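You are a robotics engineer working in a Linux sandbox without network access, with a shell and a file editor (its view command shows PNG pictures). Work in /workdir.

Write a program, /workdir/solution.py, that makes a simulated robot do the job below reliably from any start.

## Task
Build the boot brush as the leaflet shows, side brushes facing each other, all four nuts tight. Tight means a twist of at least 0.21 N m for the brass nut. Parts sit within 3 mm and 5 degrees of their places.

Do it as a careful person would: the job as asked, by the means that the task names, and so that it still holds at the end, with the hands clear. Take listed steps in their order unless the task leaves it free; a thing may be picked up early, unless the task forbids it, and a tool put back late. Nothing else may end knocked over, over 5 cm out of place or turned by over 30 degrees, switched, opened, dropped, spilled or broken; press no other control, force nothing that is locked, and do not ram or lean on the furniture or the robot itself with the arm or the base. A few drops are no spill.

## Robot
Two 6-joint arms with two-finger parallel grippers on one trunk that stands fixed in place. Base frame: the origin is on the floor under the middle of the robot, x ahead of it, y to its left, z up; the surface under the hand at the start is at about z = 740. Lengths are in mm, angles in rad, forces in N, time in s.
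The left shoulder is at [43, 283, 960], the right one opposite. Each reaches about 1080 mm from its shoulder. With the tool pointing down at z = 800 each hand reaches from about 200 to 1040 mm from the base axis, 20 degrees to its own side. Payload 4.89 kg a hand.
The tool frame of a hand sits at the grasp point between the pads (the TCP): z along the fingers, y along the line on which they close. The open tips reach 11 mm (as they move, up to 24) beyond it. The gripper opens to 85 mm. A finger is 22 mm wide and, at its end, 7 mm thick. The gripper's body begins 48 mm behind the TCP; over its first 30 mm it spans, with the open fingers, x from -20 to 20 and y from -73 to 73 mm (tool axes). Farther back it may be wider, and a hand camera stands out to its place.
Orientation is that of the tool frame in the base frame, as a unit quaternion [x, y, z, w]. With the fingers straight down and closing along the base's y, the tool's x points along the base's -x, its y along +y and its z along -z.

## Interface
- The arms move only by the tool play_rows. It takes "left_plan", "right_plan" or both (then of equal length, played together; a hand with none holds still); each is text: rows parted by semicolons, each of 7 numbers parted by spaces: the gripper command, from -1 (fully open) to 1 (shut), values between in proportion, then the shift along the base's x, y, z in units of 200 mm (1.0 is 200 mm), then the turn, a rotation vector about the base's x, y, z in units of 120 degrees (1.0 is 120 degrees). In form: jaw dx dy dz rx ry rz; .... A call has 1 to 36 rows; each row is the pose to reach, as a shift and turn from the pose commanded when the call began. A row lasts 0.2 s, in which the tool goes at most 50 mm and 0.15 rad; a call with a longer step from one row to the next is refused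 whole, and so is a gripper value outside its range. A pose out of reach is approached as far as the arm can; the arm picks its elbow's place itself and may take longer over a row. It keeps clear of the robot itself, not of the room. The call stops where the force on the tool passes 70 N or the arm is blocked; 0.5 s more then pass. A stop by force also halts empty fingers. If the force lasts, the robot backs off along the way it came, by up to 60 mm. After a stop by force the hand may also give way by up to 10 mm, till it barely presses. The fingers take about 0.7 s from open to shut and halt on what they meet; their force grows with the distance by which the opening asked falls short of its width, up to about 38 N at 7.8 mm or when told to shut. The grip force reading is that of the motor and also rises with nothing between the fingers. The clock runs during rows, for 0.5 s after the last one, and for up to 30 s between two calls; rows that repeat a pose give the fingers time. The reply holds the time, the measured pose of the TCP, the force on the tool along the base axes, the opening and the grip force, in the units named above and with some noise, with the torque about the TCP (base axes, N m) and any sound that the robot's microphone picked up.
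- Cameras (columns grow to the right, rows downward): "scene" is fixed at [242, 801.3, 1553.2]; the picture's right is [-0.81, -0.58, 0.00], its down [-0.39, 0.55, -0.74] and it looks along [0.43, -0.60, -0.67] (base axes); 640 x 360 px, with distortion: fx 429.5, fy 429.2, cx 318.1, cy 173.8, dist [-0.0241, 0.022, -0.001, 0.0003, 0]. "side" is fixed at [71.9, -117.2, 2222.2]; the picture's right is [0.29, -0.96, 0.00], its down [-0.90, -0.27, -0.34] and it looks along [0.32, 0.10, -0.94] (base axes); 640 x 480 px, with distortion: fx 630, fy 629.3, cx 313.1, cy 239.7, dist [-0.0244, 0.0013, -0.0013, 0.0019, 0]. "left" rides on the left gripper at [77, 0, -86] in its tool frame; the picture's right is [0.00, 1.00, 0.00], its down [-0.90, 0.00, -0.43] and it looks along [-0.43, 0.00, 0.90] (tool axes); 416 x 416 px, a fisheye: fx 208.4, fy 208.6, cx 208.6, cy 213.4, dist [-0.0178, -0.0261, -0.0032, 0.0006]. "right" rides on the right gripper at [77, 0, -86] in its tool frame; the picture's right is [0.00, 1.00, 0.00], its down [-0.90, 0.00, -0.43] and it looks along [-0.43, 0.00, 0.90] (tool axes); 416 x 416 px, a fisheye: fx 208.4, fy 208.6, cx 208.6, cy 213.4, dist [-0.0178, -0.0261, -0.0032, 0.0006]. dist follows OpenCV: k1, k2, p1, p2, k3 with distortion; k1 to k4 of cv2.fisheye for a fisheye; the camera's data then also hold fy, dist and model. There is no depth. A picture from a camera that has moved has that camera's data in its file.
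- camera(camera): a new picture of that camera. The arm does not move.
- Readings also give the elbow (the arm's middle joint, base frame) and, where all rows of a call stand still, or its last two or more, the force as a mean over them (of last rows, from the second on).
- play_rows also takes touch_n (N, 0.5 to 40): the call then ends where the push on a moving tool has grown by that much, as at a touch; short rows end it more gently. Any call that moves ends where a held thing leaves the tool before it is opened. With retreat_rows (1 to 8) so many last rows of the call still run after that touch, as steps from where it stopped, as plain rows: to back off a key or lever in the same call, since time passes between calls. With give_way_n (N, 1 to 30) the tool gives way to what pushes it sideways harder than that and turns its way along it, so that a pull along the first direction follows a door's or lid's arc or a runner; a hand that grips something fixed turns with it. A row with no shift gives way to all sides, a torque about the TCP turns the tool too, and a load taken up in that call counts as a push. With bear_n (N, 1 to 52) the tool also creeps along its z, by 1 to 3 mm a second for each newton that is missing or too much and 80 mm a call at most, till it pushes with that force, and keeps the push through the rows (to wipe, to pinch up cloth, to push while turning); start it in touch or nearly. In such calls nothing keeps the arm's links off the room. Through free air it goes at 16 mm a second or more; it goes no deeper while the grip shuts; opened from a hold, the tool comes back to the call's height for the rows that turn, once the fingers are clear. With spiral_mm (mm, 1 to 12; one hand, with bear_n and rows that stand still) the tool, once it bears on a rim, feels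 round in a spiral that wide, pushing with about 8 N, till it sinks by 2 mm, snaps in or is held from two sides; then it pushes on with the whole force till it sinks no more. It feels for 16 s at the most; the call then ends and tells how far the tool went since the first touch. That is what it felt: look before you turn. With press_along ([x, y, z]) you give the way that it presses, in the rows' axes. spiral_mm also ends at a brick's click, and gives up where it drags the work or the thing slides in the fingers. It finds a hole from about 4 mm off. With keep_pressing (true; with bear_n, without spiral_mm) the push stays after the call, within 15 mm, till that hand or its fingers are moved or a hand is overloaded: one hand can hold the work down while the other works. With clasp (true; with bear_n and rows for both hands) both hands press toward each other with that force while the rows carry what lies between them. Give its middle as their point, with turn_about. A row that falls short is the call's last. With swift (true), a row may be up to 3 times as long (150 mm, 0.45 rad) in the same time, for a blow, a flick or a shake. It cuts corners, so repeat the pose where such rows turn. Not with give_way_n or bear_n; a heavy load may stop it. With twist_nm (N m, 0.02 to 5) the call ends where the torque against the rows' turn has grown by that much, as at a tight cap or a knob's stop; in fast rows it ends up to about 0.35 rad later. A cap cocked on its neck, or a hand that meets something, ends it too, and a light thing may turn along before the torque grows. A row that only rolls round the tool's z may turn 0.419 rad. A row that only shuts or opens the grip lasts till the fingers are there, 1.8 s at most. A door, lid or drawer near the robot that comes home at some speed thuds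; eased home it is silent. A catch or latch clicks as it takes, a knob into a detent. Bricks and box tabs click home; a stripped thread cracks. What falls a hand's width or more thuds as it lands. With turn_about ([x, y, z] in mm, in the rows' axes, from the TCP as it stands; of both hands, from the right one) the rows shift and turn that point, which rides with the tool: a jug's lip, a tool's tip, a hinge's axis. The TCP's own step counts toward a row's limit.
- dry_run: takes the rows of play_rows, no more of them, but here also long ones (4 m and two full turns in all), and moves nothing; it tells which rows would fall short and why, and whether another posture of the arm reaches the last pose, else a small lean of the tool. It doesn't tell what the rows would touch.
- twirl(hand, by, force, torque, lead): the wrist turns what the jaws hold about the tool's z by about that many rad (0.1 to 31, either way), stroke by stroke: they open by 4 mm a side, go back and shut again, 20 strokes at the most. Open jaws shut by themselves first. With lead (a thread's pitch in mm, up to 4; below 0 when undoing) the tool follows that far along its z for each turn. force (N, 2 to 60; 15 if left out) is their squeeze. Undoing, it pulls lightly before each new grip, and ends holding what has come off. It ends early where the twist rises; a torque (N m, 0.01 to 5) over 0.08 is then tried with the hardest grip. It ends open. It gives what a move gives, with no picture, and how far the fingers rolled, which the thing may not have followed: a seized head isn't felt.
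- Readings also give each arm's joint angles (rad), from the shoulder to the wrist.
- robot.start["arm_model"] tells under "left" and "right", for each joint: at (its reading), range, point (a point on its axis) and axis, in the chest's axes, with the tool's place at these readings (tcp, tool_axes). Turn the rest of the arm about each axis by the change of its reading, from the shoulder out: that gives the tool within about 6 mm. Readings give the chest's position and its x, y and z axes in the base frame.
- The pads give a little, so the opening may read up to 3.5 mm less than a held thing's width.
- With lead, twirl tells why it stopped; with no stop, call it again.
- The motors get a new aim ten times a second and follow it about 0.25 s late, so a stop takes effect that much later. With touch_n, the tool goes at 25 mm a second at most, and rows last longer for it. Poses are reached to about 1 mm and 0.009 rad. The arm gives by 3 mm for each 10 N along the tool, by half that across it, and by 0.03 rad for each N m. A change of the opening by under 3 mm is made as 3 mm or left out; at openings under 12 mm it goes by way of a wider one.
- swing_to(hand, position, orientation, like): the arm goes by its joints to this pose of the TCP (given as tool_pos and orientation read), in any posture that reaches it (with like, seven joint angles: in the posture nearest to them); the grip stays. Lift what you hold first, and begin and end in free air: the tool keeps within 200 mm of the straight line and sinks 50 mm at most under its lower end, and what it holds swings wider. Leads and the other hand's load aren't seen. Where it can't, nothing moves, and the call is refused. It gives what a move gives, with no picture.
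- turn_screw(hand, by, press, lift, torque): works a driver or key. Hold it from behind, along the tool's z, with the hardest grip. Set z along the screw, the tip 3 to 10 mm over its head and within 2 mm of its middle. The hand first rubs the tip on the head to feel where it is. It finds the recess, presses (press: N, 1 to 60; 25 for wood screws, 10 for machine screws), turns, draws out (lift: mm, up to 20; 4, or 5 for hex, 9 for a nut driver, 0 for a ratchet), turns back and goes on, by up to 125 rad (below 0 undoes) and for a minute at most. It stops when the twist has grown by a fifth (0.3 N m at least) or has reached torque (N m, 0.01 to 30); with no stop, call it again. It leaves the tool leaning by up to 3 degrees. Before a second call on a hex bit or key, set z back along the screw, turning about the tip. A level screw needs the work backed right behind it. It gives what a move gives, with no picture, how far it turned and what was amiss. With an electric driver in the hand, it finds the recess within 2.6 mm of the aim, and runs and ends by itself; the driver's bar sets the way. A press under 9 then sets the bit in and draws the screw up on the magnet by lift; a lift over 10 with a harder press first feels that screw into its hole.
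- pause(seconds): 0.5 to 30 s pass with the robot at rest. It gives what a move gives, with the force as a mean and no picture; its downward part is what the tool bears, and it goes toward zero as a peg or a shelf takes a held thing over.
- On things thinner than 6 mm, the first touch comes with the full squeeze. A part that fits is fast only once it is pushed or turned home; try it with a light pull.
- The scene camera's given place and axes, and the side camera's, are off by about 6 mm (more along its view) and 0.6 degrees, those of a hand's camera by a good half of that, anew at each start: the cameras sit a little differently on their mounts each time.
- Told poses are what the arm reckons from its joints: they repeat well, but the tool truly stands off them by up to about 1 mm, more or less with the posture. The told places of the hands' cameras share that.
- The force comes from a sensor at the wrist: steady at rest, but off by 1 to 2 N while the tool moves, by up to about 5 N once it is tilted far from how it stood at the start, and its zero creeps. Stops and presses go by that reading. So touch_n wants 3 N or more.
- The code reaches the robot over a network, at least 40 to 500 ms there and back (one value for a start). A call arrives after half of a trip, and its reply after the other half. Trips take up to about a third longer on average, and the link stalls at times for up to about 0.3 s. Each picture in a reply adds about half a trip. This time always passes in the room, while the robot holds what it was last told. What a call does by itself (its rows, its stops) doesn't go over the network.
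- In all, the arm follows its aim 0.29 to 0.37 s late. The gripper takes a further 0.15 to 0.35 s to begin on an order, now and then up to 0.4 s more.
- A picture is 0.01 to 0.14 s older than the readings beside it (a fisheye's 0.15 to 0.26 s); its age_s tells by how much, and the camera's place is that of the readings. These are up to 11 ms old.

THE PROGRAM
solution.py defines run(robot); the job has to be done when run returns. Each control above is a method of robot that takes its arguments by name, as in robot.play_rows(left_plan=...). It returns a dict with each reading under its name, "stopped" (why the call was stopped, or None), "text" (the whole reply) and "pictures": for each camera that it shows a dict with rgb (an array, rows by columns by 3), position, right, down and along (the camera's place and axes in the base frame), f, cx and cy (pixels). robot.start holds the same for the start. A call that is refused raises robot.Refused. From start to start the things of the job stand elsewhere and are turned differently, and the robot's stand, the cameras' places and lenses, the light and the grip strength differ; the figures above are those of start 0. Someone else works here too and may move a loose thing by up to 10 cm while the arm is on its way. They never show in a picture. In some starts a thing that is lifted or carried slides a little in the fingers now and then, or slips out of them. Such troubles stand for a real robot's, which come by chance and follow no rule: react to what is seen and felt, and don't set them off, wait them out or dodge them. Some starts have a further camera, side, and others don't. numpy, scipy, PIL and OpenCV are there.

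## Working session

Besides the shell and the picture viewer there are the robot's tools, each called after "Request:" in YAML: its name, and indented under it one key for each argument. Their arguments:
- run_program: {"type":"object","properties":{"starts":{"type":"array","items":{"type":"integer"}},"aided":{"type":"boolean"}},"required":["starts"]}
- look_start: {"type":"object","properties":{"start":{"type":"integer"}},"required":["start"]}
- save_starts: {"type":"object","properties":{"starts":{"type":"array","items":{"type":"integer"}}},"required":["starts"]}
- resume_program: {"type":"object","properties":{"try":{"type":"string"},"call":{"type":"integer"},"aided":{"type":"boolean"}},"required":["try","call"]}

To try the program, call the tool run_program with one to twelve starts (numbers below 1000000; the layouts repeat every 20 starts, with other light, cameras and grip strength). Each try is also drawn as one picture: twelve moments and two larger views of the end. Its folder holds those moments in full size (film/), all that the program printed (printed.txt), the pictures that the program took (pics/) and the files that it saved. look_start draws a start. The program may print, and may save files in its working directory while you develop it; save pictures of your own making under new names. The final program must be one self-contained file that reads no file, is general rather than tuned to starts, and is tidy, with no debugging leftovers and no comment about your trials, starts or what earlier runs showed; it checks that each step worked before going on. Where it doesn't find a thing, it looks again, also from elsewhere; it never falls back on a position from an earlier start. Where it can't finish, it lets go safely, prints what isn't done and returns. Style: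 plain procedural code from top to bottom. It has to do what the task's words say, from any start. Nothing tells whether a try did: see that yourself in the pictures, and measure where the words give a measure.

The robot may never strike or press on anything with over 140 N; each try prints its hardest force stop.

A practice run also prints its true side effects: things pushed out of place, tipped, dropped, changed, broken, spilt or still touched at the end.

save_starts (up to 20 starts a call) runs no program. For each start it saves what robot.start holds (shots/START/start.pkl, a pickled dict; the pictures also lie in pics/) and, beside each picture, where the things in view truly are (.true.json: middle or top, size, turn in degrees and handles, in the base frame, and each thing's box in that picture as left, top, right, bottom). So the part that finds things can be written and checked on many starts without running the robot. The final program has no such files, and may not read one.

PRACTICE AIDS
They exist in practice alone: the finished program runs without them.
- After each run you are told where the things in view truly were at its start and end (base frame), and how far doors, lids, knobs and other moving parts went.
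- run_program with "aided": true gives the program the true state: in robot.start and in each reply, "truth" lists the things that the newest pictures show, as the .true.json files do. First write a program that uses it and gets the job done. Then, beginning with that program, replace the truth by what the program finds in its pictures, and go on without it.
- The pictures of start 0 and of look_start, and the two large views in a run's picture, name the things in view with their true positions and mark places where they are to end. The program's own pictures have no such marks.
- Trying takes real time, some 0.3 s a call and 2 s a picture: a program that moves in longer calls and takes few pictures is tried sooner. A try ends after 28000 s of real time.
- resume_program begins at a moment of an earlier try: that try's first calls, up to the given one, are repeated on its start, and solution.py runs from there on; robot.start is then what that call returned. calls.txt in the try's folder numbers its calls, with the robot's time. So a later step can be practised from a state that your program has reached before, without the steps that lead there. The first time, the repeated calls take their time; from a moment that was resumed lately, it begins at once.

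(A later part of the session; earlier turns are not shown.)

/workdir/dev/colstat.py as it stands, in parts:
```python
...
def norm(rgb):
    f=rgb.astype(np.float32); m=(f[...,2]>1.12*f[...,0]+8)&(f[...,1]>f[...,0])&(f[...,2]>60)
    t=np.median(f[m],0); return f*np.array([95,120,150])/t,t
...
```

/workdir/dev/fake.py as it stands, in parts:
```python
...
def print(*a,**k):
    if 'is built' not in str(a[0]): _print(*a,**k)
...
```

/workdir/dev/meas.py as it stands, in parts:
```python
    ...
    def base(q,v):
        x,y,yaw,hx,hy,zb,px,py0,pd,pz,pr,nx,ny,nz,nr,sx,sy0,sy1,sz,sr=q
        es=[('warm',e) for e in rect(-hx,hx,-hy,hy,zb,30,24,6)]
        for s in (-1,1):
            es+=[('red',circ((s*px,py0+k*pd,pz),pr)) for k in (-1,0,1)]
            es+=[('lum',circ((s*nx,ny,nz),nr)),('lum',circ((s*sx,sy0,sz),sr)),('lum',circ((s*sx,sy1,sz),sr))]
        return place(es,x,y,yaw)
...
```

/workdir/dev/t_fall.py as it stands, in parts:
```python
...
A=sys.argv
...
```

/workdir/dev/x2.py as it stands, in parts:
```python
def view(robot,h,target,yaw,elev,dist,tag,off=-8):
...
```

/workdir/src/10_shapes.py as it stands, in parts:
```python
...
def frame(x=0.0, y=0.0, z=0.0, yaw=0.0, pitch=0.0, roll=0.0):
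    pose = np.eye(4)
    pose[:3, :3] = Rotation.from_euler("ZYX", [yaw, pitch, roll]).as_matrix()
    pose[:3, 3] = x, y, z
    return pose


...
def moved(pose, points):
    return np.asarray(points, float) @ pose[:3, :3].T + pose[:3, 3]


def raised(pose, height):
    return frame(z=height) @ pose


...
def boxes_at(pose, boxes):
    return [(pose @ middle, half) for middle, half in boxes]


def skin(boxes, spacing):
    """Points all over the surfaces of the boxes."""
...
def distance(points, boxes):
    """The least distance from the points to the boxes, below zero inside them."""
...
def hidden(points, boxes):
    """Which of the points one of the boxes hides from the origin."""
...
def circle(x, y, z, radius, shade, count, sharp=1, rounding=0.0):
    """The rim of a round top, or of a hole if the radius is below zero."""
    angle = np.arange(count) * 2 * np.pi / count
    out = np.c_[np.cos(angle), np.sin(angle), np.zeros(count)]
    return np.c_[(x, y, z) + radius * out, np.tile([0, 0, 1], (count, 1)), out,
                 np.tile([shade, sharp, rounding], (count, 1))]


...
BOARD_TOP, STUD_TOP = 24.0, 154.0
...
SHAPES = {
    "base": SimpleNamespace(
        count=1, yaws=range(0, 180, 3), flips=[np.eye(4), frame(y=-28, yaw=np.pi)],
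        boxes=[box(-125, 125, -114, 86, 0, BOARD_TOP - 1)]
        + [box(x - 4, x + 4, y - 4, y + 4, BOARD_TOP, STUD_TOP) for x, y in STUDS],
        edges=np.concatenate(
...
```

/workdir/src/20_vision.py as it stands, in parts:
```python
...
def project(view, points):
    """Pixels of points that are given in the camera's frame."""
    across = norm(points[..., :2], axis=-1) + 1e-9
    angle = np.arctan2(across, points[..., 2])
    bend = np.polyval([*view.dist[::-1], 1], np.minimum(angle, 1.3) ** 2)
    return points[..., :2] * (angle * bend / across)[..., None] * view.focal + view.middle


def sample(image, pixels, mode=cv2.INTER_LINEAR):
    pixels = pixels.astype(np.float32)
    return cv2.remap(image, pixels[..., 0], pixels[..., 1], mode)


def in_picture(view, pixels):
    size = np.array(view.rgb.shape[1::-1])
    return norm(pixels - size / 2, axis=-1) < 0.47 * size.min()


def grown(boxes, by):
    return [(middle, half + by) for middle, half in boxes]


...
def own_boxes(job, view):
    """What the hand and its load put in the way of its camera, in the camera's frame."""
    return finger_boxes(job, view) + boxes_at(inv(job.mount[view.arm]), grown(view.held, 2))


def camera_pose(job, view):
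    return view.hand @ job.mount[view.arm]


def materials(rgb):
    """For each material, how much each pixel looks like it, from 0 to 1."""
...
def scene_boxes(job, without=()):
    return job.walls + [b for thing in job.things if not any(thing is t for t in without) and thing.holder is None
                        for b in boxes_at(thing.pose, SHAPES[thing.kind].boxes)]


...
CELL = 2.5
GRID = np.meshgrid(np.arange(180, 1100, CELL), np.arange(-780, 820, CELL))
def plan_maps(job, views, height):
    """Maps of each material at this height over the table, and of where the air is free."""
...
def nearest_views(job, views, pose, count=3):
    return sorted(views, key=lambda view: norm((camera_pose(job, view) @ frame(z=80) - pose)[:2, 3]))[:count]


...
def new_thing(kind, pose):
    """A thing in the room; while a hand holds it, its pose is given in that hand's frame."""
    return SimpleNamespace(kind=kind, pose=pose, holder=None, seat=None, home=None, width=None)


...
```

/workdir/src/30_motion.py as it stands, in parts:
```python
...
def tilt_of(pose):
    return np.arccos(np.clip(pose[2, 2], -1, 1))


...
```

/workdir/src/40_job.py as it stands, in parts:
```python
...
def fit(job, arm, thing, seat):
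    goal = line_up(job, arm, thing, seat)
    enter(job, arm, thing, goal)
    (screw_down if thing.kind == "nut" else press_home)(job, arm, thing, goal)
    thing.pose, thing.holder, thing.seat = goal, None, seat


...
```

```bash
cd /workdir; cat dev/wrap.py; cat dev/h_drop.py; cat dev/fake.py; cat dev/t_fall.py; cat dev/su.sh dev/pr.sh; ls runs | tr '\n' ' '
```

```text
# ---- dev logging
import pickle, traceback, copy
np.set_printoptions(suppress=True, precision=2, linewidth=220)
_V = []
_J = []
def _log(*a):
    j = _J[0] if _J else None
    print('[%4.0f]' % (j.read['time_s'] if j else 0), *a)
def _c(P):
    c = coords(P); c[3:] = np.degrees(c[3:]); return c
def _wrap(name, after=None, before=None):
    f = globals()[name]
    def g(*a, **k):
        if not _J and hasattr(a[0], 'robot'): _J.append(a[0])
        s = before(*a, **k) if before else None
        r = f(*a, **k)
        if after: after(r, s, *a, **k)
        return r
    globals()[name] = g
_T = []
_NM = {'boot brush base': 'base', 'wooden cheek': 'cheek', 'brass nut': 'nut', 'boot brush leaflet': 'leaflet'}
_CE = {'sole brush': (0, 0, 20), 'heel bar': (0, 0, 16.6), 'cheek': (0, 0, 52.5), 'side brush': (0, 16, 29.5), 'top rail': (0, 0, 4), 'nut': (0, 0, 7)}
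def _true_held(job, arm):
    t = held_by(job, arm); H = hand_pose(job, arm); c = moved(H @ t.pose, _CE[t.kind])
    L = [u for u in _T[0] if _NM.get(u['name'], u['name']) == t.kind]
    if not L: return 'unseen'
    u = min(L, key=lambda u: norm(c - u['centre']))
    return '%s tilt %s' % (((np.array(u['centre']) - c) @ H[:3, :3]).round(1), u['tilt'])
def _view(r, s, job, arm, **k):
    r.id = len(_V); r.time = job.read['time_s']; r.things = copy.deepcopy(job.things)
    r.truth = _T[0] if _T else None
    if r.truth and held_by(job, arm): _log('  true', _true_held(job, arm))
    v = copy.copy(r); v.rgb = np.clip(r.rgb, 0, 255).astype(np.uint8); v.fits = r.fits = []; _V.append(v)
_wrap('take_view', _view)
def _fs(r, s, job, views, thing, *a, **k):
    if _FIND: return
    for v in views: v.fits.append((thing.kind, r[0], False))
    _log('  fit', thing.kind, 'v', [v.id for v in views], 'd', _c(inv(thing.pose) @ r[0])[:4], 'm %.2f' % r[1])
_FIND = []
_wrap('fit_standing', _fs)
def _fh(r, s, job, view, thing, *a, **k):
    view.fits.append((thing.kind, r, True))
    _log('  held', thing.kind, 'v', view.id, 'd', _c(r @ inv(thing.pose))[0].round(2), 'gap', view.gap)
_wrap('fit_held', _fh)
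def _ft(r, s, job, *a):
    _FIND.clear(); _log('found', [(t.kind, *(int(round(v)) for v in _c(t.pose)[[0, 1, 3]])) for t in job.things if not any(t is u for u in s)], 'missing', [k for k in SHAPES if missing(job, k)])
_wrap('find_things', _ft, lambda job, *a: _FIND.append(1) or list(job.things))
_wrap('find_base', lambda r, s, job, *a: (_FIND.clear(), _log('base', r, _c(job.base.pose)[:4])), lambda job, *a: _FIND.append(1))
_wrap('set_down', lambda r, s, job, arm, p: _log('SET DOWN', s.kind, _c(s.pose)[:4]), lambda job, arm, p: held_by(job, arm))
_wrap('take_stock', None, lambda job: _log('STOCK'))
_wrap('fit_mount', lambda r, s, job, views, base: _log('mount', views[0].arm, len(views), _c(r[0])[:4], _c(inv(nominal_mount()) @ r[1]), '%.2f' % r[2]))
_wrap('pick', None, lambda job, arm, t, grip: _log('PICK', arm, t.kind, _c(t.pose)[[0, 1, 3]], 'grip', _c(grip.pose).round()))
_wrap('fit', None, lambda job, arm, t, seat: _log('PLACE', arm, t.kind, _c(seat)[:4]))
import sys
def _lower(r, s, job, arm, *a, **k):
    who = sys._getframe(2).f_code.co_name
    if r > 1.2 or _N[0] - s[0] > s[1] + 2: _log('  lower', who, 'left %.1f' % r, 'calls', _N[0] - s[0] - s[1])
_wrap('lower', _lower, lambda job, arm, goal, force, step=2.0: (_N[0], 1))
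_N = [0]
def _play(r, s, job, arm, poses, **k):
    _N[0] += 1
    pass
    if _ENTER and len(poses) == 2 and poses[0] is poses[1] and not _LAND:
        if len(_ENTER) > 1: _ENTER[-1] = _ENTER[-1].split('>')[0] + '>%.1f' % (hand_pose(job, arm)[2, 3] - _ENTER[0])
_ENTER = []; _LAND = []
_wrap('play', _play)
def _land(r, s, job, arm, goal, points, within):
    _LAND.clear()
    if _ENTER:
        e = _c(inv(_G[0]) @ hand_pose(job, arm)); _ENTER.append('(%.1f %.1f %.1f n%d)' % (e[0], e[1], e[3], _N[0] - s))
_wrap('land', _land, lambda *a: _LAND.append(1) or _N[0])
_G = []
_enter = enter
def enter(job, arm, thing, seat):
    _G[:] = [seat @ frame(z=HANDLING[thing.kind].entry) @ inv(thing.pose)]; _ENTER[:] = [_G[0][2, 3]]
    try: return _enter(job, arm, thing, seat)
    finally:
        _log('  probes', len(_ENTER) - 1, *(_ENTER[1:] if len(_ENTER) < 6 else _ENTER[1:3] + ['..'] + _ENTER[-2:])); _ENTER.clear()
_run = run
class _R:
    def __init__(s, r): s.r = r; s.n = 0
    def __getattr__(s, n):
        f = getattr(s.r, n)
        if n in ('start', 'Refused'): return f
        def g(**k):
            r = f(**k); s.n += 1
            if 'truth' in r: _T[:] = [r['truth']]
            if r.get('stopped') and 'as was asked' not in r['stopped'] and n != 'twirl': _log('  STOP call', s.n, r['left_wrist_force'], r['right_wrist_force'], r['stopped'], r['left_tool_pos'], r['right_tool_pos'])
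            extra = {q: r[q] for q in r if not q.startswith(('left', 'right', 'chest', 'time', 'truth', 'text', 'pictures', 'stopped', 'taken'))}
            if n == 'twirl':
                a = k['hand']; _log('  twirl', r[a + '_tool_pos'][2], r[a + '_wrist_force'], r[a + '_finger_gap'], '|', r['stopped'], '|', extra)
            elif extra: _log('  extra call', s.n, extra)
            return r
        return g
def run(robot):
    try: _run(_R(robot))
    except Exception: print(traceback.format_exc()[-450:])
    finally:
        if _J: pickle.dump(dict(views=_V, mount=_J[0].mount, things=_J[0].things, top=_J[0].top), open('log.pkl', 'wb'))
        print('\n' * 3 + ' ' * 2500)


# ---- practice harness: drop parts and photograph them
def orbit(job, arm, point, top, stances):
    poses = []
    for yaw, back in stances:
        for h in (60, 110, 170):
            P = frame(*point[:2], top + h, yaw + azimuth(arm, point)) @ frame(-back)
            if in_reach(arm, P) and clearance(arm, P, hand_skin(85), scene_boxes(job)) > 20:
                poses.append(P); break
    return views_from(job, arm, poses)
def _run(robot):
    base = new_thing("base", frame(z=-1000))
    job = SimpleNamespace(robot=robot, read=robot.start, table=740.0, top=[], walls=[], base=base, things=[base], known=False, calibrated={}, flaws=[],
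                          mount={arm: nominal_mount() for arm in ARMS}, jaw={arm: -1.0 for arm in ARMS})
    job.aim = {arm: hand_pose(job, arm) for arm in ARMS}
    take_stock(job)
    rng = np.random.default_rng(int(abs(job.base.pose[0, 3] * 100)))
    todo = [t for k in ('nut', 'heel bar', 'cheek', 'sole brush', 'side brush', 'nut', 'cheek', 'sole brush', 'side brush', 'top rail') for t in [k]]
    for kind in todo:
        try:
            ways = [(w, t) for t in job.things if t.kind == kind and not getattr(t, 'fell', 0) for w in ways_to_pick(job, t, HANDLING[kind].grips)]
            if not ways: continue
            (_, arm, grip), thing = max(ways, key=lambda w: w[0][0])
            pick(job, arm, thing, grip)
            pts = hand_skin(60, load_boxes(job, arm)); c = coords(job.aim[arm])
            for _ in range(30):
                P = frame(c[0], c[1], c[2] + rng.uniform(40, 110), c[3], rng.uniform(-.5, .5), rng.choice([-1, 1]) * rng.uniform(.3, .9))
                if in_reach(arm, P) and all(clearance(arm, q, pts, scene_boxes(job)) > 8 for q in between(arm, at_height(job.aim[arm], P[2, 3]), P)): break
            else: P = raised(job.aim[arm], 100)
            move(job, arm, at_height(job.aim[arm], P[2, 3]), P)
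            thing.holder = None; thing.fell = 1; thing.pose = thing.home
            set_gap(job, arm, 85); robot.pause(seconds=1.5)
            move(job, arm, raised(P, 40), frame(c[0], c[1], max(P[2, 3] + 40, 960), c[3]), rest=2)
            take_view(job, arm)
            u = min([u for u in _T[0] if _NM.get(u['name'], u['name']) == kind], key=lambda u: norm(np.array(u['centre'][:2]) - c[:2]))
            thing.pose = frame(*u['centre'][:2], 740, np.radians(u['yaw'])) @ frame(yaw=np.pi / 2 * (kind in ('cheek', 'top rail', 'side brush')))
            vs = orbit(job, arm, u['centre'], max(u['foot_top_z'][1], 775), [(-2.3, 70), (-0.8, 70), (0.8, 70), (2.3, 70), (1.5, -50)])
            _log('FELL', kind, u['centre'], u['yaw'], u['tilt'], u['foot_top_z'], [v.id for v in vs])
        except Trouble as e:
            _log('Looking', e); free_hands(job)
    free_hands(job)
    _log('SURVEY', [v.id for v in survey(job, (0, 0))])
import sys,glob,time,pickle,traceback
for _f in sorted(glob.glob('/workdir/src/*.py')): exec(open(_f).read())
sys.path.insert(0,'/workdir/dev'); from truth import things
np.set_printoptions(suppress=True,precision=1,linewidth=200)
NM={'boot brush base':'base','wooden cheek':'cheek','brass nut':'nut','boot brush leaflet':'leaflet'}
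def true_pose(t):
    k=NM.get(t['name'],t['name']); T=frame(*t['centre'][:2],740,np.radians(t['yaw']))
    off={'base':frame(y=14),'cheek':frame(yaw=np.pi/2),'top rail':frame(yaw=np.pi/2),'side brush':frame(16,yaw=np.pi/2),'leaflet':frame(y=-96.5,yaw=np.pi/2)}.get(k,np.eye(4))
    return k,T@off
LEAF={8:(857,57,-0.11),13:(880,-60,0),14:(900,60,0)}
S=SimpleNamespace()
def setread(job,arm,P):
    job.read[arm+'_tool_pos']=list(P[:3,3]); job.read[arm+'_orientation']=list(Rotation.from_matrix(P[:3,:3]@np.diag([-1.,1,-1])).as_quat())
def play(job,arm,poses,**k):
    S.rows+=len(poses)
    for A,P in zip([job.aim[arm]]+list(poses),poses):
        ang=Rotation.from_matrix(P[:3,:3]@A[:3,:3].T).magnitude()
        if ang>0.149 or norm((P-A)[:3,3])>49.5: S.notes.append('STEP %s %.3f %.0f %s'%(arm,ang,norm((P-A)[:3,3]),P[:3,3]))
        if stretch(arm,P)>817 or stretch(arm,P)<120 or abs(wrist_turn(arm,P))>2.96: S.notes.append('REACH %s %s %.0f %.2f'%(arm,P[:3,3],stretch(arm,P),wrist_turn(arm,P)))
    job.aim[arm]=poses[-1]; setread(job,arm,poses[-1]); job.read['stopped']=None
def set_gap(job,arm,gap):
    job.read[arm+'_finger_gap']=gap if gap else S.w
def take_view(job,arm,**k): return SimpleNamespace(arm=arm)
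def mark_materials(*a): pass
def fit_standing(job,views,thing,*a):
    S.nv.append((len(views),thing.kind)); return thing.pose,1
def fit_held(job,view,thing,*a): return thing.pose
def fit_mount(job,views,base):
    if len(views)<5: S.notes.append('calib%d'%len(views))
    return base.pose,nominal_mount(),1
def find_base(job,views): put_at(job,job.base,S.base); return True
def find_things(job,views):
    if len(job.things)==1: job.things+=[new_thing(k,P) for k,P in S.T if k!='base']
TAB={0:(395,-615),1:(397,-762),2:(245,-615),3:(295,-565),4:(245,-665),5:(345,-612),6:(245,-615),7:(295,-762),8:(397,-615),9:(345,-662),10:(295,-715),11:(295,-615),12:(295,-665),13:(447,-760),14:(445,-615),15:(397,-615),16:(397,-662),17:(295,-712),18:(295,-665),19:(395,-615)}
def find_table(job,views):
    x0,y0=TAB[S.s%20]; x,y=343,694; pose=frame(x0+x,y0+y,740)
    job.top=boxes_at(pose,[box(-x,x,-y,y,-20,0)]); job.walls=boxes_at(pose,[box(x+80,x+600,-y-600,y+600,0,1000)]+[box(-x-500,x+80,s*(y+100),s*(y+600),0,1000) for s in (-1,1)])
_pick=pick
def pick(job,arm,thing,grip):
    S.w=grip.width; r=room_at(job,arm,thing.pose@grip.pose,grip.gap,without=[thing])
    if r<6: S.notes.append('%s room %.0f'%(thing.kind,r))
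    S.seq+=arm[0]; _pick(job,arm,thing,grip)
_sd=set_down
def set_down(job,arm,p):
    t=held_by(job,arm); _sd(job,arm,p); S.notes.append('SET %s %s'%(t.kind,t.pose[:2,3]))
_lower=lower
def lower(job,arm,goal,force,*a):
    return _lower(job,arm,goal,force,*a)+(4 if job.read[arm+'_finger_gap']==S.w and not held_by(job,arm) else 0)
_enter=enter
def enter(job,arm,thing,seat):
    how=HANDLING[thing.kind]; r=room_at(job,arm,seat@frame(z=how.short)@inv(thing.pose),thing.width+5)
    if r<-2.5: S.notes.append('%s seatroom %.0f'%(thing.kind,r))
    _enter(job,arm,thing,seat)
class R:
    Refused=KeyError
    def twirl(s,**k): s.start['stopped']='the twist at the wrist rose to the torque asked for'; s.start['fingers rolled']=40; return s.start
_print=print
def print(*a,**k):
    if 'is built' not in str(a[0]): _print(*a,**k)
def go(s,seed=None):
    S.s=s; S.T=[true_pose(t) for t in things(s)]; S.rows=0; S.notes=[]; S.nv=[]; S.seq=''
    if s in LEAF: S.T.append(('leaflet',frame(*LEAF[s][:2],740,LEAF[s][2])))
    if seed is not None:
        rng=np.random.default_rng(seed*100+s); job=SimpleNamespace(walls=[],things=[new_thing(k,P) for k,P in S.T])
        P=np.array([P[:2,3] for k,P in S.T if k!='leaflet']); lo,hi=P.min(0),P.max(0)
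        for t in job.things:
            if t.kind=='leaflet': continue
            old=t.pose
            for _ in range(30):
                d=rng.uniform(-70,70,2)*(0.3 if t.kind=='base' else 1); t.pose=frame(*d)@old@frame(yaw=rng.uniform(-3.14,3.14)*(0.05 if t.kind=='base' else 1))
                if (t.pose[:2,3]>lo-20).all() and (t.pose[:2,3]<hi+20).all() and distance(skin(boxes_at(t.pose,SHAPES[t.kind].boxes),6),scene_boxes(job,[t]))>15: break
            else: t.pose=old
        S.T=[(t.kind,t.pose) for t in job.things]
    S.base=[P for k,P in S.T if k=='base'][0]
    r=R(); d=pickle.load(open('/workdir/shots/%d/start.pkl'%s,'rb')); r.start=d; t0=time.time()
    try: run(r)
    except Exception: print(traceback.format_exc()[-400:])
    print(s,seed,S.seq,'rows',S.rows,'%.0fs'%(time.time()-t0),S.notes[:8],[k for n,k in S.nv[:0]],flush=True)
if __name__=='__main__':
    seed=None if sys.argv[1]=='-' else int(sys.argv[1])
    for s in (map(int,sys.argv[2:]) if sys.argv[2:] else range(20)): go(s,seed)
import sys,time,copy
A=sys.argv
exec(open('/workdir/dev/vv.py').read().replace("if __name__=='__main__':","if 0:"))
F=pickle.load(open('/workdir/dev/fell.pkl','rb'))
def draw(job,v,kind,pose,half=80,size=210):
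    if kind=='nut': half=30
    P=inv(camera_pose(job,v))@pose; c=project(v,moved(P,middle_of(kind))); x0,y0=np.clip((c-half).astype(int),0,416-2*half); sc=size/2/half
    im=img(v,sc,(x0,y0,x0+2*half,y0+2*half),1.2)
    for k,(corners,name) in enumerate(PIECES[kind][1]):
        px=(project(v,moved(P,corners))-[x0,y0]+.5)*sc-.5
        cv2.polylines(im,[cv2.convexHull((px*16).astype(np.int32))],True,[(0,255,0),(255,0,0),(255,255,0),(255,255,0)][k],1,cv2.LINE_AA,4)
    return im
if __name__=='__main__':
  ims=[]; rng=np.random.default_rng(0); OUT={}
  for run in A[1].split(','):
    d='runs/017_start'+run; job,V=loadrun('/workdir/'+d); est={}
    for v in V: v.rgb=v.rgb.astype(np.float32)
    for n,(dd,k,c,yaw,tilt,z,ids) in enumerate(F):
        if dd!=d: continue
        vs=[V[i] for i in ids]; job.things=copy.deepcopy(vs[0].things); job.base=job.things[0]
        i=min([i for i,t in enumerate(job.things) if t.kind==k],key=lambda i:norm(job.things[i].pose[:2,3]-c[:2]))
        for j,P in est.items():
            if j!=i: job.things[j].pose=P
        t=job.things[i]; t.pose=laid(k,frame(),*(c[:2]+rng.uniform(-10,10,2)),740); t0=time.time()
        sc,P=fit_fallen(job,vs,t); est[i]=P; OUT[n]=(i,P)
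        if len(A)>2 and k not in A[2].split(','): continue
        alt=[(s,p) for s,p in t.fits if Rotation.from_matrix((inv(P)@p)[:3,:3]).magnitude()>.6 and abs(p[2,2]-P[2,2])+abs(p[2,1]-P[2,1])*(k in('cheek','side brush'))+(1-p[:3,2]@P[:3,2])>.5]
        print(n,k,'err',(moved(P,middle_of(k))-c).round(1),'tilt',tilt,'%.0f'%np.degrees(tilt_of(P)),'up',P[2,:3].round(1),'sc %.0f'%sc,'lv/fr %.2f'%(max(s for s,p in t.fits[1::2])/.95/max(s for s,p in t.fits[::2])),'alt %.3f'%(max([s for s,p in alt]+[0])/sc),'%.0fs'%(time.time()-t0),flush=True)
        for v in vs[:3]:
            im=draw(job,v,k,P); cv2.putText(im,str(n),(4,16),0,.6,(255,255,0),2); ims.append(im)
  sheet(ims,6,'/workdir/dev/m%s.png'%A[1][0])
# usage: su.sh width maxlines starts...
w=$1; n=$2; shift; shift
for s in "$@"; do echo "== $s"; sh /workdir/dev/pr.sh $s 2000 | grep -E "Looking|Not done|STOP|heard|Error|SET|missing \['|probes ([3-9]|[12][0-9])|is built" | sed -E 's/found .* missing/missing/; s/Looking again: the //; s/ +/ /g; s/STOP call ([0-9]+) .*stopped in row/STOP \1 row/; s/; the commanded.*//; s/(probes [0-9]+).*/\1/; s/SET DOWN ([a-z ]+).*/set \1/; s/extra call [0-9]+//' | tr '\n' '|' | sed -E 's/(\[ ?[0-9]+\] missing \[[^]]*\]\|)(\[ ?[0-9]+\] missing \[[^]]*\]\|)+/\1../g' | cut -c1-$w; echo; done
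d=$(ls -d /workdir/runs/*_start$1 | tail -1); cut -c1-${2:-230} $d/printed.txt | grep -v '^\s*$'
002_start8 003_start17 004_start17 006_start17 007_start17 008_start0 008_start1 008_start15 008_start2 008_start3 008_start8 009_start0 010_start0 011_start0 012_start0 013_start0 014_start0 015_start1 015_start2 015_start3 015_start4 015_start5 015_start6 015_start7 015_start9 016_start10 016_start11 016_start12 016_start13 016_start14 016_start15 016_start16 016_start17 016_start18 016_start19 016_start21 016_start8 017_start0 017_start2 017_start4 017_start5 017_start7 017_start9 018_start2 
```

```bash
cd /workdir; sh dev/su.sh 420 22 8 10 11 12 13 14 15 16 17 18 19 21; ls runs/016_start8; cat dev/vv.py; cat dev/t_nut.py
```

```text
== 8
[ 239] probes 3|[ 427] STOP 254 row 7 (left hand): the held thing left the tool|cheek slipped out of the left hand.|[ 471] missing ['cheek']|[ 499] STOP 300 row 4 (right hand): the arm was blocked|right hand did not get through: stopped in row 4 (right hand): the arm was blocked|[ 538] missing ['cheek']|[ 566] STOP 345 row 4 (right hand): the arm was blocked (forearm on something outside)|right hand did not get throu

== 10
[ 235] probes 5|[ 324] probes 5|[ 623] STOP 347 row 4 (left hand): the held thing left the tool|cheek slipped out of the left hand.|[ 674] missing ['cheek']|..Looking again: no cheek is to be seen.|[ 821] missing ['cheek']|..Looking again: no cheek is to be seen.|[ 972] missing ['cheek']|..Looking again: no cheek is to be seen.|[1123] missing ['cheek']|..Looking again: no cheek is to be seen.|[1274] missing ['cheek']

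== 11
cheek did not go all the way down.|[ 577] set cheek |The boot brush is built and all four nuts are tight.|

== 12
[ 498] probes 21|sole brush did not go on.|[ 518] set sole brush |[1308] probes 21|side brush did not go on.|[1325] set side brush |[1399]  {'heard': 'thud'}|[1402] STOP 867 row 1 (right hand): the held thing left the tool|side brush slipped out of the right hand.|[1449] missing ['side brush']|..Looking again: no side brush is to be seen.|[1589] missing ['side brush']|..Looking again: no side brush is to be seen.|[17

== 13
sole brush is not where it was.|[ 422] set sole brush |The boot brush is built and all four nuts are tight.|

== 14
[ 831] probes 21|cheek did not go on.|[ 853] set cheek |[1240] set top rail |The boot brush is built and all four nuts are tight.|

== 15
[ 537] set cheek |Looking again: row 16 steps farther than a row can; nothing moved.|Looking again: row 14 steps farther than a row can; nothing moved.|Looking again: row 14 steps farther than a row can; nothing moved.|Looking again: row 14 steps farther than a row can; nothing moved.|Looking again: row 14 steps farther than a row can; nothing moved.|Looking again: row 14 steps farther than a row can; nothing moved.|

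== 16
The boot brush is built and all four nuts are tight.|

== 17
[ 192] STOP 106 row 8 (left hand): the held thing left the tool|sole brush slipped out of the left hand.|[ 237] missing ['sole brush']|..sole brush is not where it was.|[ 381] missing ['sole brush']|..sole brush is not where it was.|[ 526] missing ['sole brush']|..Looking again: row 2 steps farther than a row can; nothing moved.|[ 653] missing ['sole brush']|..sole brush met something on its way down.|[ 804] set sole

== 18
[ 41] missing ['heel bar']|[ 208] STOP 113 row 7 (left hand): the held thing left the tool|[ 208]  {'heard': 'thud'}|sole brush slipped out of the left hand.|fingers did not close on the sole brush.|fingers met something on their way down to the sole brush.|[ 388] missing ['sole brush']|..[ 515] set cheek |[ 553] set heel bar |heel bar is not where it was.|[ 600] missing ['sole brush', 'heel bar']|..sole brush is not

== 19
Looking again: row 17 steps farther than a row can; nothing moved.|Looking again: row 14 steps farther than a row can; nothing moved.|Looking again: row 14 steps farther than a row can; nothing moved.|Looking again: row 14 steps farther than a row can; nothing moved.|Looking again: row 14 steps farther than a row can; nothing moved.|Looking again: row 14 steps farther than a row can; nothing moved.|Looking again: row

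== 21
[ 45] missing ['cheek']|sole brush is not where it was.|[1215] STOP 621 row 7 (right hand): the held thing left the tool|nut slipped out of the right hand.|[1262] missing ['nut']|..Looking again: no nut is to be seen.|[1866] missing ['nut']|..Looking again: no nut is to be seen.|[1994] missing ['nut']|..Looking again: no nut is to be seen.|[2122] missing ['nut']|..Looking again: no nut is to be seen.|[2252] missing [

calls.txt
film
film.png
log.pkl
pics
printed.txt
solution.py
import sys,pickle
exec(open('/workdir/dev/e_head.py').read())
def loadrun(d):
    L=pickle.load(open(d+'/log.pkl','rb')); job=SimpleNamespace(table=740.,mount=L['mount'],things=L['things'],walls=[],top=L.get('top',[])); return job,L['views']
def img(v,scale=1.5,crop=None,gain=1):
    im=np.clip(v.rgb*gain,0,255).astype(np.uint8)
    if crop: im=im[crop[1]:crop[3],crop[0]:crop[2]]
    return cv2.resize(im,None,fx=scale,fy=scale,interpolation=cv2.INTER_CUBIC)
def sheet(ims,cols,out='/workdir/dev/m.png'):
    h=max(i.shape[0] for i in ims); w=max(i.shape[1] for i in ims)
    W=np.zeros((h*((len(ims)+cols-1)//cols),w*min(cols,len(ims)),3),np.uint8)
    for k,i in enumerate(ims): W[h*(k//cols):h*(k//cols)+i.shape[0],w*(k%cols):w*(k%cols)+i.shape[1]]=i
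    cv2.imwrite(out,W[...,::-1])
if __name__=='__main__':
    job,V=loadrun(sys.argv[1]); tags=sys.argv[4].split(',')
    sheet([img(v,float(sys.argv[3])) for v in V if v.tag in tags],int(sys.argv[2]))
def overlay(job,v,kind,pose,scale=4,half=70,reach=2,blockers=None,centre=None,gain=1):
    """pose: in base frame"""
    P=inv(camera_pose(job,v))@pose
    c=project(v,moved(P,centre if centre is not None else [0,0,10]))
    x0,y0=np.clip((c-half).astype(int),0,416-2*half)
    im=img(v,scale,(x0,y0,x0+2*half,y0+2*half),gain)
    p,px,n,cnt=find_edges(v,SHAPES[kind],P,own_boxes(job,v) if blockers is None else blockers,reach)
    if len(p):
        for a,b in zip(project(v,moved(P,p)),px):
            cv2.circle(im,tuple(np.round((a-[x0,y0]+.5)*scale-.5).astype(int)),1,(0,255,0),-1)
            cv2.circle(im,tuple(np.round((b-[x0,y0]+.5)*scale-.5).astype(int)),1,(255,0,0),-1)
    return im
__name__='m'
exec(open('/workdir/dev/t_fall.py').read())
S=[];C={}
for n,(d,k,c,yaw,tilt,z,ids) in enumerate(F):
    if k!='nut' or n in(5,): continue
    if d not in C: C[d]=loadrun(d)
    job,V=C[d]; vs=[V[i] for i in ids]
    for v in vs: v.rgb=v.rgb.astype(np.float32)
    job.things=[t for t in copy.deepcopy(vs[0].things) if not(t.kind=='nut' and norm(t.pose[:2,3]-c[:2])<15)]; job.base=job.things[0]
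    t=new_thing('nut',laid('nut',frame(),*c[:2],740)); st=[stare(job,v,t) for v in vs]
    res=[]
    for lo in (3,4,5,6,7):
      for hi in (12,13,14,15):
        for r in (14,14.7):
            PIECES['nut']=(2,[(drum(0,8.5,0,14),'brass'),(drum(0,r,lo,hi),'brass')])
            res.append((nudge(st,'nut',laid('nut',frame(roll=np.radians(tilt)),*c[:2],740),2,(1,.4))[0],lo,hi,r))
    print(n,tilt,[('%.0f'%a,*b) for a,*b in sorted(res,reverse=True)[:4]])
```

```bash
cd /workdir; cat > src/25_fallen.py <<'EOF'


# ---------------------------------------------------------------- finding a part that has fallen
# It may lie in any way, so it is painted over the pictures, piece by piece, till it covers what they show.

def block(x, y0, y1, z0, z1):
    return np.array([(a, b, c) for a in (-x, x) for b in (y0, y1) for c in (z0, z1)], float)


def drum(x, radius, z0, z1):
    return np.concatenate([circle(x, 0, z, radius, 0, 12)[:, :3] for z in (z0, z1)])


# The corners and the material of each convex piece, in their order along the axis that is given first.
PIECES = {
    "sole brush": (2, [(block(55, -18, 18, 0, 14), "beech"), (block(50, -16.5, 16.5, 14, 40), "bristle")]),
    "heel bar": (2, [(drum(x, 3, 0, 0), "hole") for x in (-45, 45)] + [(block(60, -8, 8, 0, 33), "steel")]),
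    "cheek": (1, [(block(70, -16, -1, 0, 105), "beech"), (block(70, -1, 16, 0, 45), "beech")]
              + [(block(20, -1, 16, 45, 105) + (x, 0, 0), "beech") for x in (-50, 50)]),
    "side brush": (1, [(block(36, -6, 6, 0, 59), "board"), (block(25, 6, 38, 4, 55), "black")]),
    "top rail": (2, [(block(70, -16, 16, 0, 8), "steel")]),
    "nut": (2, [(drum(0, 8.5, 0, 4), "brass"), (drum(0, 14.7, 4, 14), "brass")]),
}
CORNERS = {kind: np.concatenate([corners for corners, _ in pieces]) for kind, (_, pieces) in PIECES.items()}
MADE_OF = {kind: {name for _, name in pieces} - {"hole"} for kind, (_, pieces) in PIECES.items()}
LIES = {"upright": frame(), "upside down": frame(roll=np.pi),
        "face up": frame(roll=np.pi / 2), "face down": frame(roll=-np.pi / 2),
        "on one end": frame(pitch=np.pi / 2), "on the other end": frame(pitch=-np.pi / 2)}
PATCH = np.meshgrid(*[np.arange(-125, 126, 1.25)] * 2)


def middle_of(kind):
    return (CORNERS[kind].min(0) + CORNERS[kind].max(0)) / 2


def size_of(kind):
    return np.ptp(CORNERS[kind], axis=0)


def heights_of(kind, pose):
    return moved(pose, CORNERS[kind])[:, 2]


def lie_of(pose):
    return max(LIES, key=lambda lie: LIES[lie][2, :3] @ pose[2, :3])


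def laid(kind, turn, x, y, z):
    """The part's pose when it is turned so, with its middle over x, y and its lowest point at z."""
    pose = turn @ frame(*-middle_of(kind))
    return frame(x - turn[0, 3], y - turn[1, 3], z - heights_of(kind, pose).min()) @ pose


def flipped(kind, pose, axis):
    """The pose after a half turn about one of the part's own axes through its middle."""
    return pose @ frame(*middle_of(kind), *np.eye(3)[2 - axis] * np.pi) @ frame(*-middle_of(kind))


def alike_boxes(job, name, without=None):
    """The known things that a piece of this material might be taken for."""
    return boxes_at(job.base.pose, SHAPES["base"].boxes[1:]) + scene_boxes(
        job, [t for t in job.things if t is without or t is job.base or name not in MADE_OF.get(t.kind, [name])])


def stare(job, view, thing):
    """Redraw a view as if the camera were aimed at the thing. Returns that camera, its range and,
    for each material, how far each spot speaks for or against a part of it being there."""
    into = inv(camera_pose(job, view))
    sight, aim = moved(into @ thing.pose, middle_of(thing.kind)), np.eye(4)
    aim[:3, :3] = Rotation.align_vectors([sight], [(0, 0, 1)])[0].as_matrix()
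    rays = moved(aim, np.dstack([*PATCH, np.full(PATCH[0].shape, norm(sight))]))
    pixels = project(view, rays)
    like = materials(sample(cv2.GaussianBlur(view.rgb, (0, 0), 0.5), pixels))

    def meets(boxes, by=1.5):
        return hidden(4 * rays.reshape(-1, 3), boxes_at(into, grown(boxes, by))).reshape(rays.shape[:2])

    board, *studs = boxes_at(job.base.pose, SHAPES["base"].boxes)
    open_view = in_picture(view, pixels) & meets(job.top) & ~meets(boxes_at(inv(into), own_boxes(job, view)), 0)
    taken = meets(scene_boxes(job, [thing, job.base]) + studs)
    on_table = open_view & ~taken & ~meets([board], 2.5)
    on_board = open_view & ~taken & meets([(raised(board[0], 11), board[1] * (0.96, 0.95, 0.05))], 0)
    signs = {name: on_table * ((1 - like["table"]) * (0.4 + 0.6 * like[name]) - like["table"])
             + on_board * (like[name] - like["board"])
             + (open_view & taken & ~meets(alike_boxes(job, name, thing), 3)) * like[name] ** 2 / 2
             for name in MADE_OF[thing.kind]}
    signs["hole"] = 3.0 * open_view * like["hole"]
    return inv(aim) @ into, norm(sight), {name: sign.astype(np.float32) for name, sign in signs.items()}


def cover(stares, kind, pose):
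    """The area in mm2 that speaks for the part having this pose, less what speaks against it, as a mean of the views."""
    axis, pieces = PIECES[kind]
    total = 0.0
    for into, reach, signs in stares:
        canvas, seen = np.zeros(PATCH[0].shape, np.uint8), into @ pose
        order = -1 if seen[:3, axis] @ seen[:3, 3] > 0 else 1
        for number, (corners, name) in list(enumerate(pieces, 1))[::order]:
            points = moved(seen, corners)
            spots = ((points[:, :2] * reach / points[:, 2:] + 125) * 16 / 1.25).astype(np.int32)
            if name == "steel":
                cv2.fillConvexPoly(canvas, cv2.convexHull(spots), 0, shift=4)
                spots = spots[np.argsort(corners @ pose[2, :3])[-4:]]
            cv2.fillConvexPoly(canvas, cv2.convexHull(spots), number, shift=4)
        total += sum(signs[name][canvas == number].sum() for number, (_, name) in enumerate(pieces, 1))
    return total * 1.25 ** 2 / len(stares)


def nudge(stares, kind, pose, steps, floor=None):
    """Shift and turn the pose while that makes it cover more; it may also lean and rise if a floor is given."""
    lever, turn = norm(size_of(kind)) / 2, pose @ frame(*middle_of(kind))
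    x = np.array([*turn[:2, 3], 0, heights_of(kind, pose).min(), 0, 0])
    ways = np.eye(6)[:6 if floor else 3]

    def posed(at):
        return laid(kind, frame(0, 0, 0, *at[[2, 4, 5]] / lever) @ turn, *at[:2], max(at[3], floor or 0))

    best = cover(stares, kind, pose)
    for step in steps:
        for _ in range(8):
            before = best
            for shift in np.r_[ways, -ways] * step:
                score = cover(stares, kind, posed(x + shift))
                if score > best:
                    best, x = score, x + shift
            if best == before:
                break
    return best, posed(x)


def fit_fallen(job, views, thing):
    """How a part lies that is near the thing's pose. Returns the match, 1 being a full view of it, and the pose."""
    kind, stares = thing.kind, [stare(job, view, thing) for view in views]
    x, y, _ = moved(thing.pose, middle_of(kind))
    below = scene_boxes(job, [thing])
    grounds = [job.table + h for h in (BOARD_TOP, BOARD_TOP + 40) if distance(np.array([[x, y, job.table + h - 5]]), below) < 8]
    level = []
    for ground in [job.table] + grounds:
        for lie in LIES.values():
            poses = [laid(kind, frame(yaw=yaw) @ lie, x, y, ground) for yaw in np.arange(24) * np.pi / 12]
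            best = np.argmax([cover(stares, kind, pose) for pose in poses])
            level += [nudge(stares, kind, poses[(best + k) % 24], (8, 3)) for k in (0, 6, 12, 18)]
    fits = []
    for _, pose in sorted(level, key=lambda fit: -fit[0])[:6]:
        fits.append(nudge(stares, kind, pose, (1.5, 0.6)))
        area, pose = nudge(stares, kind, pose, (5, 2, 0.8), job.table)
        fits.append((0.95 * area, pose))
    _, pose = max(fits, key=lambda fit: fit[0])
    area, pose = max((nudge(stares, kind, turned, (0.6, 0.3)) for turned in
                      [pose] + [flipped(kind, pose, axis) for axis in range(3)]), key=lambda fit: fit[0])
    return area / np.prod(size_of(kind)) ** (2 / 3), pose


def footprint(boxes):
    """Which cells of the plan maps lie under the boxes."""
    cells = np.zeros(GRID[0].shape, np.uint8)
    for part in boxes:
        corners = (skin([part], 5000)[:, :2] - (GRID[0][0, 0], GRID[1][0, 0])) / CELL
        cv2.fillConvexPoly(cells, cv2.convexHull(corners.round().astype(np.int32)), 1)
    return cells


def sightings(job, maps, kind):
    """The places where the maps show most of a part's materials that no known thing accounts for."""
    on_base, width = footprint(scene_boxes(job, [t for t in job.things if t is not job.base])), np.median(size_of(kind))
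    score = np.max([sum((shares[name] - on_base * shares["board"]).clip(0) * (1 - free)
                        * (1 - footprint(grown(alike_boxes(job, name), 6))) for name in MADE_OF[kind])
                    for shares, free in maps], 0)
    score, found = cv2.GaussianBlur(score * footprint(job.top), (0, 0), width / 3 / CELL), []
    while len(found) < 3 and score.max() > 0.05:
        at = np.unravel_index(score.argmax(), score.shape)
        found.append((GRID[0][at], GRID[1][at]))
        score *= np.hypot(GRID[0] - GRID[0][at], GRID[1] - GRID[1][at]) > size_of(kind).max() * 0.6
    return found


def find_fallen(job, views):
    """Add the missing parts that the views show in any lie, the plainest first."""
    maps = [plan_maps(job, views, height) for height in (12, 40, 70)]
    while True:
        things = [new_thing(kind, laid(kind, frame(), x, y, job.table))
                  for kind in PIECES if missing(job, kind) for x, y in sightings(job, maps, kind)]
        fits = [(*fit_fallen(job, nearest_views(job, views, thing.pose, 4), thing), thing) for thing in things]
        match, pose, thing = max(fits, key=lambda fit: fit[0], default=(0, None, None))
        if match < 0.2:
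            return
        thing.pose, thing.sure = pose, False
        job.things.append(thing)
EOF
python3 - <<'EOF'
import re
s=open('/workdir/dev/t_fall.py').read()
a=s.index("        alt=[(s,p)"); b=s.index("        for v in vs[:3]:")
s=s[:a]+"""        st=[stare(job,v,t) for v in vs]; c0=cover(st,k,P); fl=[nudge(st,k,flipped(k,P,ax),(.6,.3))[0]/c0 for ax in range(3)]
        print(n,k,'err',(moved(P,middle_of(k))-c).round(1),'tilt',tilt,'%.0f'%np.degrees(tilt_of(P)),lie_of(P),'sc %.2f'%sc,'flips %.3f %.3f %.3f'%tuple(fl),'%.0fs'%(time.time()-t0),flush=True)
"""+s[b:]
open('/workdir/dev/t_fall.py','w').write(s)
EOF
cat dev/e_head.py; (python3 dev/t_fall.py 0,4,5 > dev/o1.txt 2>&1 &  python3 dev/t_fall.py 7,9 > dev/o2.txt 2>&1; wait); cat dev/o1.txt dev/o2.txt
```

```text
import pickle
for _f in ('10_shapes','20_vision','25_fallen','30_motion'): exec(open('/workdir/src/%s.py'%_f).read())
np.set_printoptions(suppress=True,precision=2,linewidth=200)
NM={'boot brush base':'base','wooden cheek':'cheek','brass nut':'nut','boot brush leaflet':'leaflet'}
def true_pose(t):
    k=NM.get(t['name'],t['name']); T=frame(*t['centre'][:2],740,np.radians(t['yaw']))
    off={'base':frame(y=14),'cheek':frame(yaw=np.pi/2),'top rail':frame(yaw=np.pi/2),'side brush':frame(16,yaw=np.pi/2),'leaflet':frame(y=-96.5,yaw=np.pi/2)}.get(k,np.eye(4))
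    return k,T@off
LOG=[]
def new_job(robot):
    job=SimpleNamespace(robot=robot,read=robot.start,table=740.,mount={a:nominal_mount() for a in ARMS},things=[],jaw={a:-1. for a in ARMS})
    job.aim={a:hand_pose(job,a) for a in ARMS}
    job.things=[SimpleNamespace(kind=k,pose=P,holder=None) for k,P in map(true_pose,robot.start['truth'])]
    return job
def shot(job,arm,tag,**kw):
    v=take_view(job,arm); v.tag=tag; v.other=hand_pose(job,'left' if arm=='right' else 'right'); v.__dict__.update(kw); LOG.append(v); return v
def save(job):
    pickle.dump(dict(views=LOG,mount=job.mount,things=job.things),open('log.pkl','wb'))
def park(job,a):
    q=coords(job.aim[a]); q[2]=1050; move(job,a,frame(*q),frame(480,ARMS[a]*520,1050))
def calib(job,a):
    base=[t for t in job.things if t.kind=='base'][0]; b=moved(base.pose,[0,-13,0]); vs=[]
    move(job,a,frame(b[0],b[1],1050))
    for yaw,back,z,pitch in ((0,0,950,0),(-120,0,950,0),(-60,20,1000,0.3),(60,20,1000,0.3),(120,0,950,0),(0,90,960,-0.45)):
        y=np.radians(yaw)
        move(job,a,frame(b[0]-back*np.cos(y),b[1]-back*np.sin(y),z,y,pitch,0),rest=3); vs.append(shot(job,a,'calib'))
    base.pose,job.mount[a],m=fit_mount(job,vs,base); print('calib',a,coords(base.pose),m)
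def rep(job,a,tag):
    r=job.read; print('%-14s'%tag,'t%.1f'%r['time_s'],'pos',np.array(r[a+'_tool_pos']),'d',(hand_pose(job,a)-job.aim[a])[:3,3],'F',r[a+'_wrist_force'],r.get(a+'_mean force',''),'T',r[a+'_torque'],'gap',r[a+'_finger_gap'],r[a+'_finger_force'],r['stopped'] or '')
0 nut err [0.  0.4 0. ] tilt 180 180 upside down sc 1.19 flips 0.966 0.966 1.000 3s
1 heel bar err [-0.3  1.   0. ] tilt 90 90 face up sc 2.08 flips 0.997 0.997 1.000 3s
2 cheek err [-0.6 -0.7  0.5] tilt 180 180 upside down sc 1.28 flips 0.944 0.954 0.978 3s
3 sole brush err [-0.3  0.2  0. ] tilt 180 180 upside down sc 1.28 flips 0.481 0.481 1.002 3s
4 side brush err [ 0.6  0.4 -0.7] tilt 90 91 face up sc 1.03 flips 0.240 1.000 0.240 3s
5 nut err [-38.7 -27.4  24. ] tilt 0 0 upright sc 0.06 flips 0.960 0.960 1.000 3s
6 cheek err [ 0.3 -0.7  0. ] tilt 90 90 face down sc 1.92 flips 0.982 0.993 0.979 3s
7 side brush err [-0.7 -0.2  0.2] tilt 90 90 on one end sc 0.85 flips 0.529 1.000 0.529 3s
8 top rail err [0.2 0.3 0. ] tilt 0 0 upright sc 3.50 flips 1.000 1.000 1.000 2s
9 nut err [-1.   1.5  0.3] tilt 0 2 upright sc 0.01 flips -0.322 -0.322 1.000 3s
10 heel bar err [0.1 0.8 0. ] tilt 90 90 face up sc 2.09 flips 0.993 0.993 1.000 3s
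11 cheek err [ 0.1 -0.1  0. ] tilt 90 90 face up sc 1.72 flips 0.987 0.974 0.988 4s
12 sole brush err [0.2 0.7 0. ] tilt 0 0 upright sc 1.46 flips 0.448 0.448 1.000 4s
13 side brush err [1.9 1.6 0. ] tilt 67 67 face up sc 0.90 flips 0.224 1.000 0.224 3s
14 nut err [ 0.1 -0.3  0. ] tilt 180 180 upside down sc 1.19 flips 0.982 0.982 1.000 3s
15 cheek err [-0.1  0.2  0. ] tilt 90 90 on the other end sc 0.97 flips 0.987 0.984 0.986 4s
16 sole brush err [0.7 0.3 0. ] tilt 94 90 face up sc 1.40 flips 0.583 0.583 1.000 4s
17 side brush err [-0.4 -0.5  0. ] tilt 90 90 face down sc 1.19 flips 0.343 1.000 0.343 3s
18 top rail err [0.3 1.  0. ] tilt 180 0 upright sc 3.48 flips 1.000 1.000 1.000 2s
19 nut err [0.7 0.2 0. ] tilt 180 180 upside down sc 1.19 flips 0.985 0.985 1.000 3s
20 heel bar err [-0.4 -0.3  0. ] tilt 90 90 face up sc 2.09 flips 0.994 0.994 1.000 3s
21 cheek err [-0.2  0.4  0.5] tilt 0 0 upright sc 1.04 flips 0.959 0.960 0.904 3s
22 sole brush err [-0.7  0.7  0. ] tilt 0 0 upright sc 0.00 flips -117.384 -117.384 1.000 4s
23 side brush err [ 1.  -0.8  0. ] tilt 90 90 face up sc 0.96 flips 0.268 1.000 0.268 3s
24 nut err [-0.3 -0.4  0. ] tilt 180 0 upright sc 1.20 flips 0.996 0.996 1.000 3s
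25 cheek err [-0.1  0.6  1.9] tilt 90 89 face up sc 1.57 flips 0.984 0.967 0.981 4s
26 sole brush err [0.  1.1 0. ] tilt 94 90 face up sc 1.33 flips 0.582 0.582 1.000 3s
27 side brush err [-0.3  0.  -1.4] tilt 96 88 face up sc 0.97 flips 0.235 1.000 0.235 3s
28 top rail err [ 0.4 -0.1  0. ] tilt 0 0 upright sc 3.51 flips 1.004 1.004 1.004 3s
29 heel bar err [ 0.6 -0.2  0. ] tilt 90 90 face up sc 1.68 flips 0.989 0.989 1.000 3s
30 cheek err [ 0.3 -0.2 -6. ] tilt 90 90 face down sc 1.63 flips 0.983 0.998 0.983 3s
31 sole brush err [ 0.8 -0.7  0. ] tilt 0 0 upright sc 1.37 flips 0.459 0.459 1.000 4s
32 side brush err [-0.5  0.7  0.5] tilt 180 0 upright sc 0.94 flips 0.492 1.000 0.492 3s
33 nut err [ 0.3 -0.2  0. ] tilt 180 180 upside down sc 1.14 flips 0.961 0.961 1.000 3s
34 cheek err [ 0.1 -0.1  0. ] tilt 90 90 face down sc 1.68 flips 0.988 0.991 0.984 4s
35 sole brush err [0.6 0.2 0. ] tilt 0 0 upright sc 1.28 flips 0.432 0.432 1.000 3s
36 side brush err [ 0.2 -0.3  0. ] tilt 90 90 face up sc 1.00 flips 0.187 1.000 0.187 3s
37 top rail err [5.2 6.4 0. ] tilt 180 0 upright sc 3.14 flips 1.054 1.054 1.054 2s
38 nut err [-0.2 -0.5  5.7] tilt 0 177 upside down sc 0.01 flips -5.315 -5.315 1.000 3s
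39 heel bar err [0.4 0.5 0. ] tilt 90 90 face up sc 1.90 flips 0.994 0.994 1.002 3s
40 cheek err [-0.4 -0.1  1. ] tilt 79 82 face down sc 1.80 flips 0.979 0.997 0.991 4s
41 sole brush err [-0.1 -0.8  0. ] tilt 0 0 upright sc 1.45 flips 0.434 0.434 1.000 4s
/workdir/dev/t_fall.py:27: RuntimeWarning: divide by zero encountered in scalar divide
  st=[stare(job,v,t) for v in vs]; c0=cover(st,k,P); fl=[nudge(st,k,flipped(k,P,ax),(.6,.3))[0]/c0 for ax in range(3)]
/workdir/dev/t_fall.py:27: RuntimeWarning: invalid value encountered in scalar divide
  st=[stare(job,v,t) for v in vs]; c0=cover(st,k,P); fl=[nudge(st,k,flipped(k,P,ax),(.6,.3))[0]/c0 for ax in range(3)]
42 side brush err [0.4 0.1 0.5] tilt 0 0 upright sc 0.00 flips -inf nan -inf 4s
43 nut err [0.7 0.9 0. ] tilt 0 0 upright sc 0.79 flips 0.920 0.920 1.000 3s
44 cheek err [0.2 0.7 0.5] tilt 0 0 upright sc 0.98 flips 0.952 0.943 0.895 4s
45 sole brush err [ 13.7 -51.6   0. ] tilt 94 90 face up sc 1.37 flips 0.558 0.558 1.000 4s
46 side brush err [-0.2  0.   0.7] tilt 90 89 on one end sc 0.45 flips 0.558 1.000 0.558 3s
47 top rail err [-0.8  0.6  0. ] tilt 0 0 upright sc 3.14 flips 1.000 1.000 1.000 3s
```

```bash
cd /workdir; python3 - <<'EOF'
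s=open('dev/t_fall.py').read()
s=s.replace("if len(A)>2 and k not in A[2].split(','): continue","if len(A)>2 and k not in A[2].split(',') and str(n) not in A[2].split(','): continue")
open('dev/t_fall.py','w').write(s)
EOF
(python3 dev/t_fall.py 0,4,5 5,9,22,24 > dev/o1.txt 2>&1 &  python3 dev/t_fall.py 7,9 30,37,38,42,45,46 > dev/o2.txt 2>&1; wait); python3 -c "
import cv2,numpy as np
cv2.imwrite('/workdir/dev/m.png',np.vstack([cv2.imread('/workdir/dev/m0.png'),cv2.imread('/workdir/dev/m7.png')]))"
```

```text
(no output)
```

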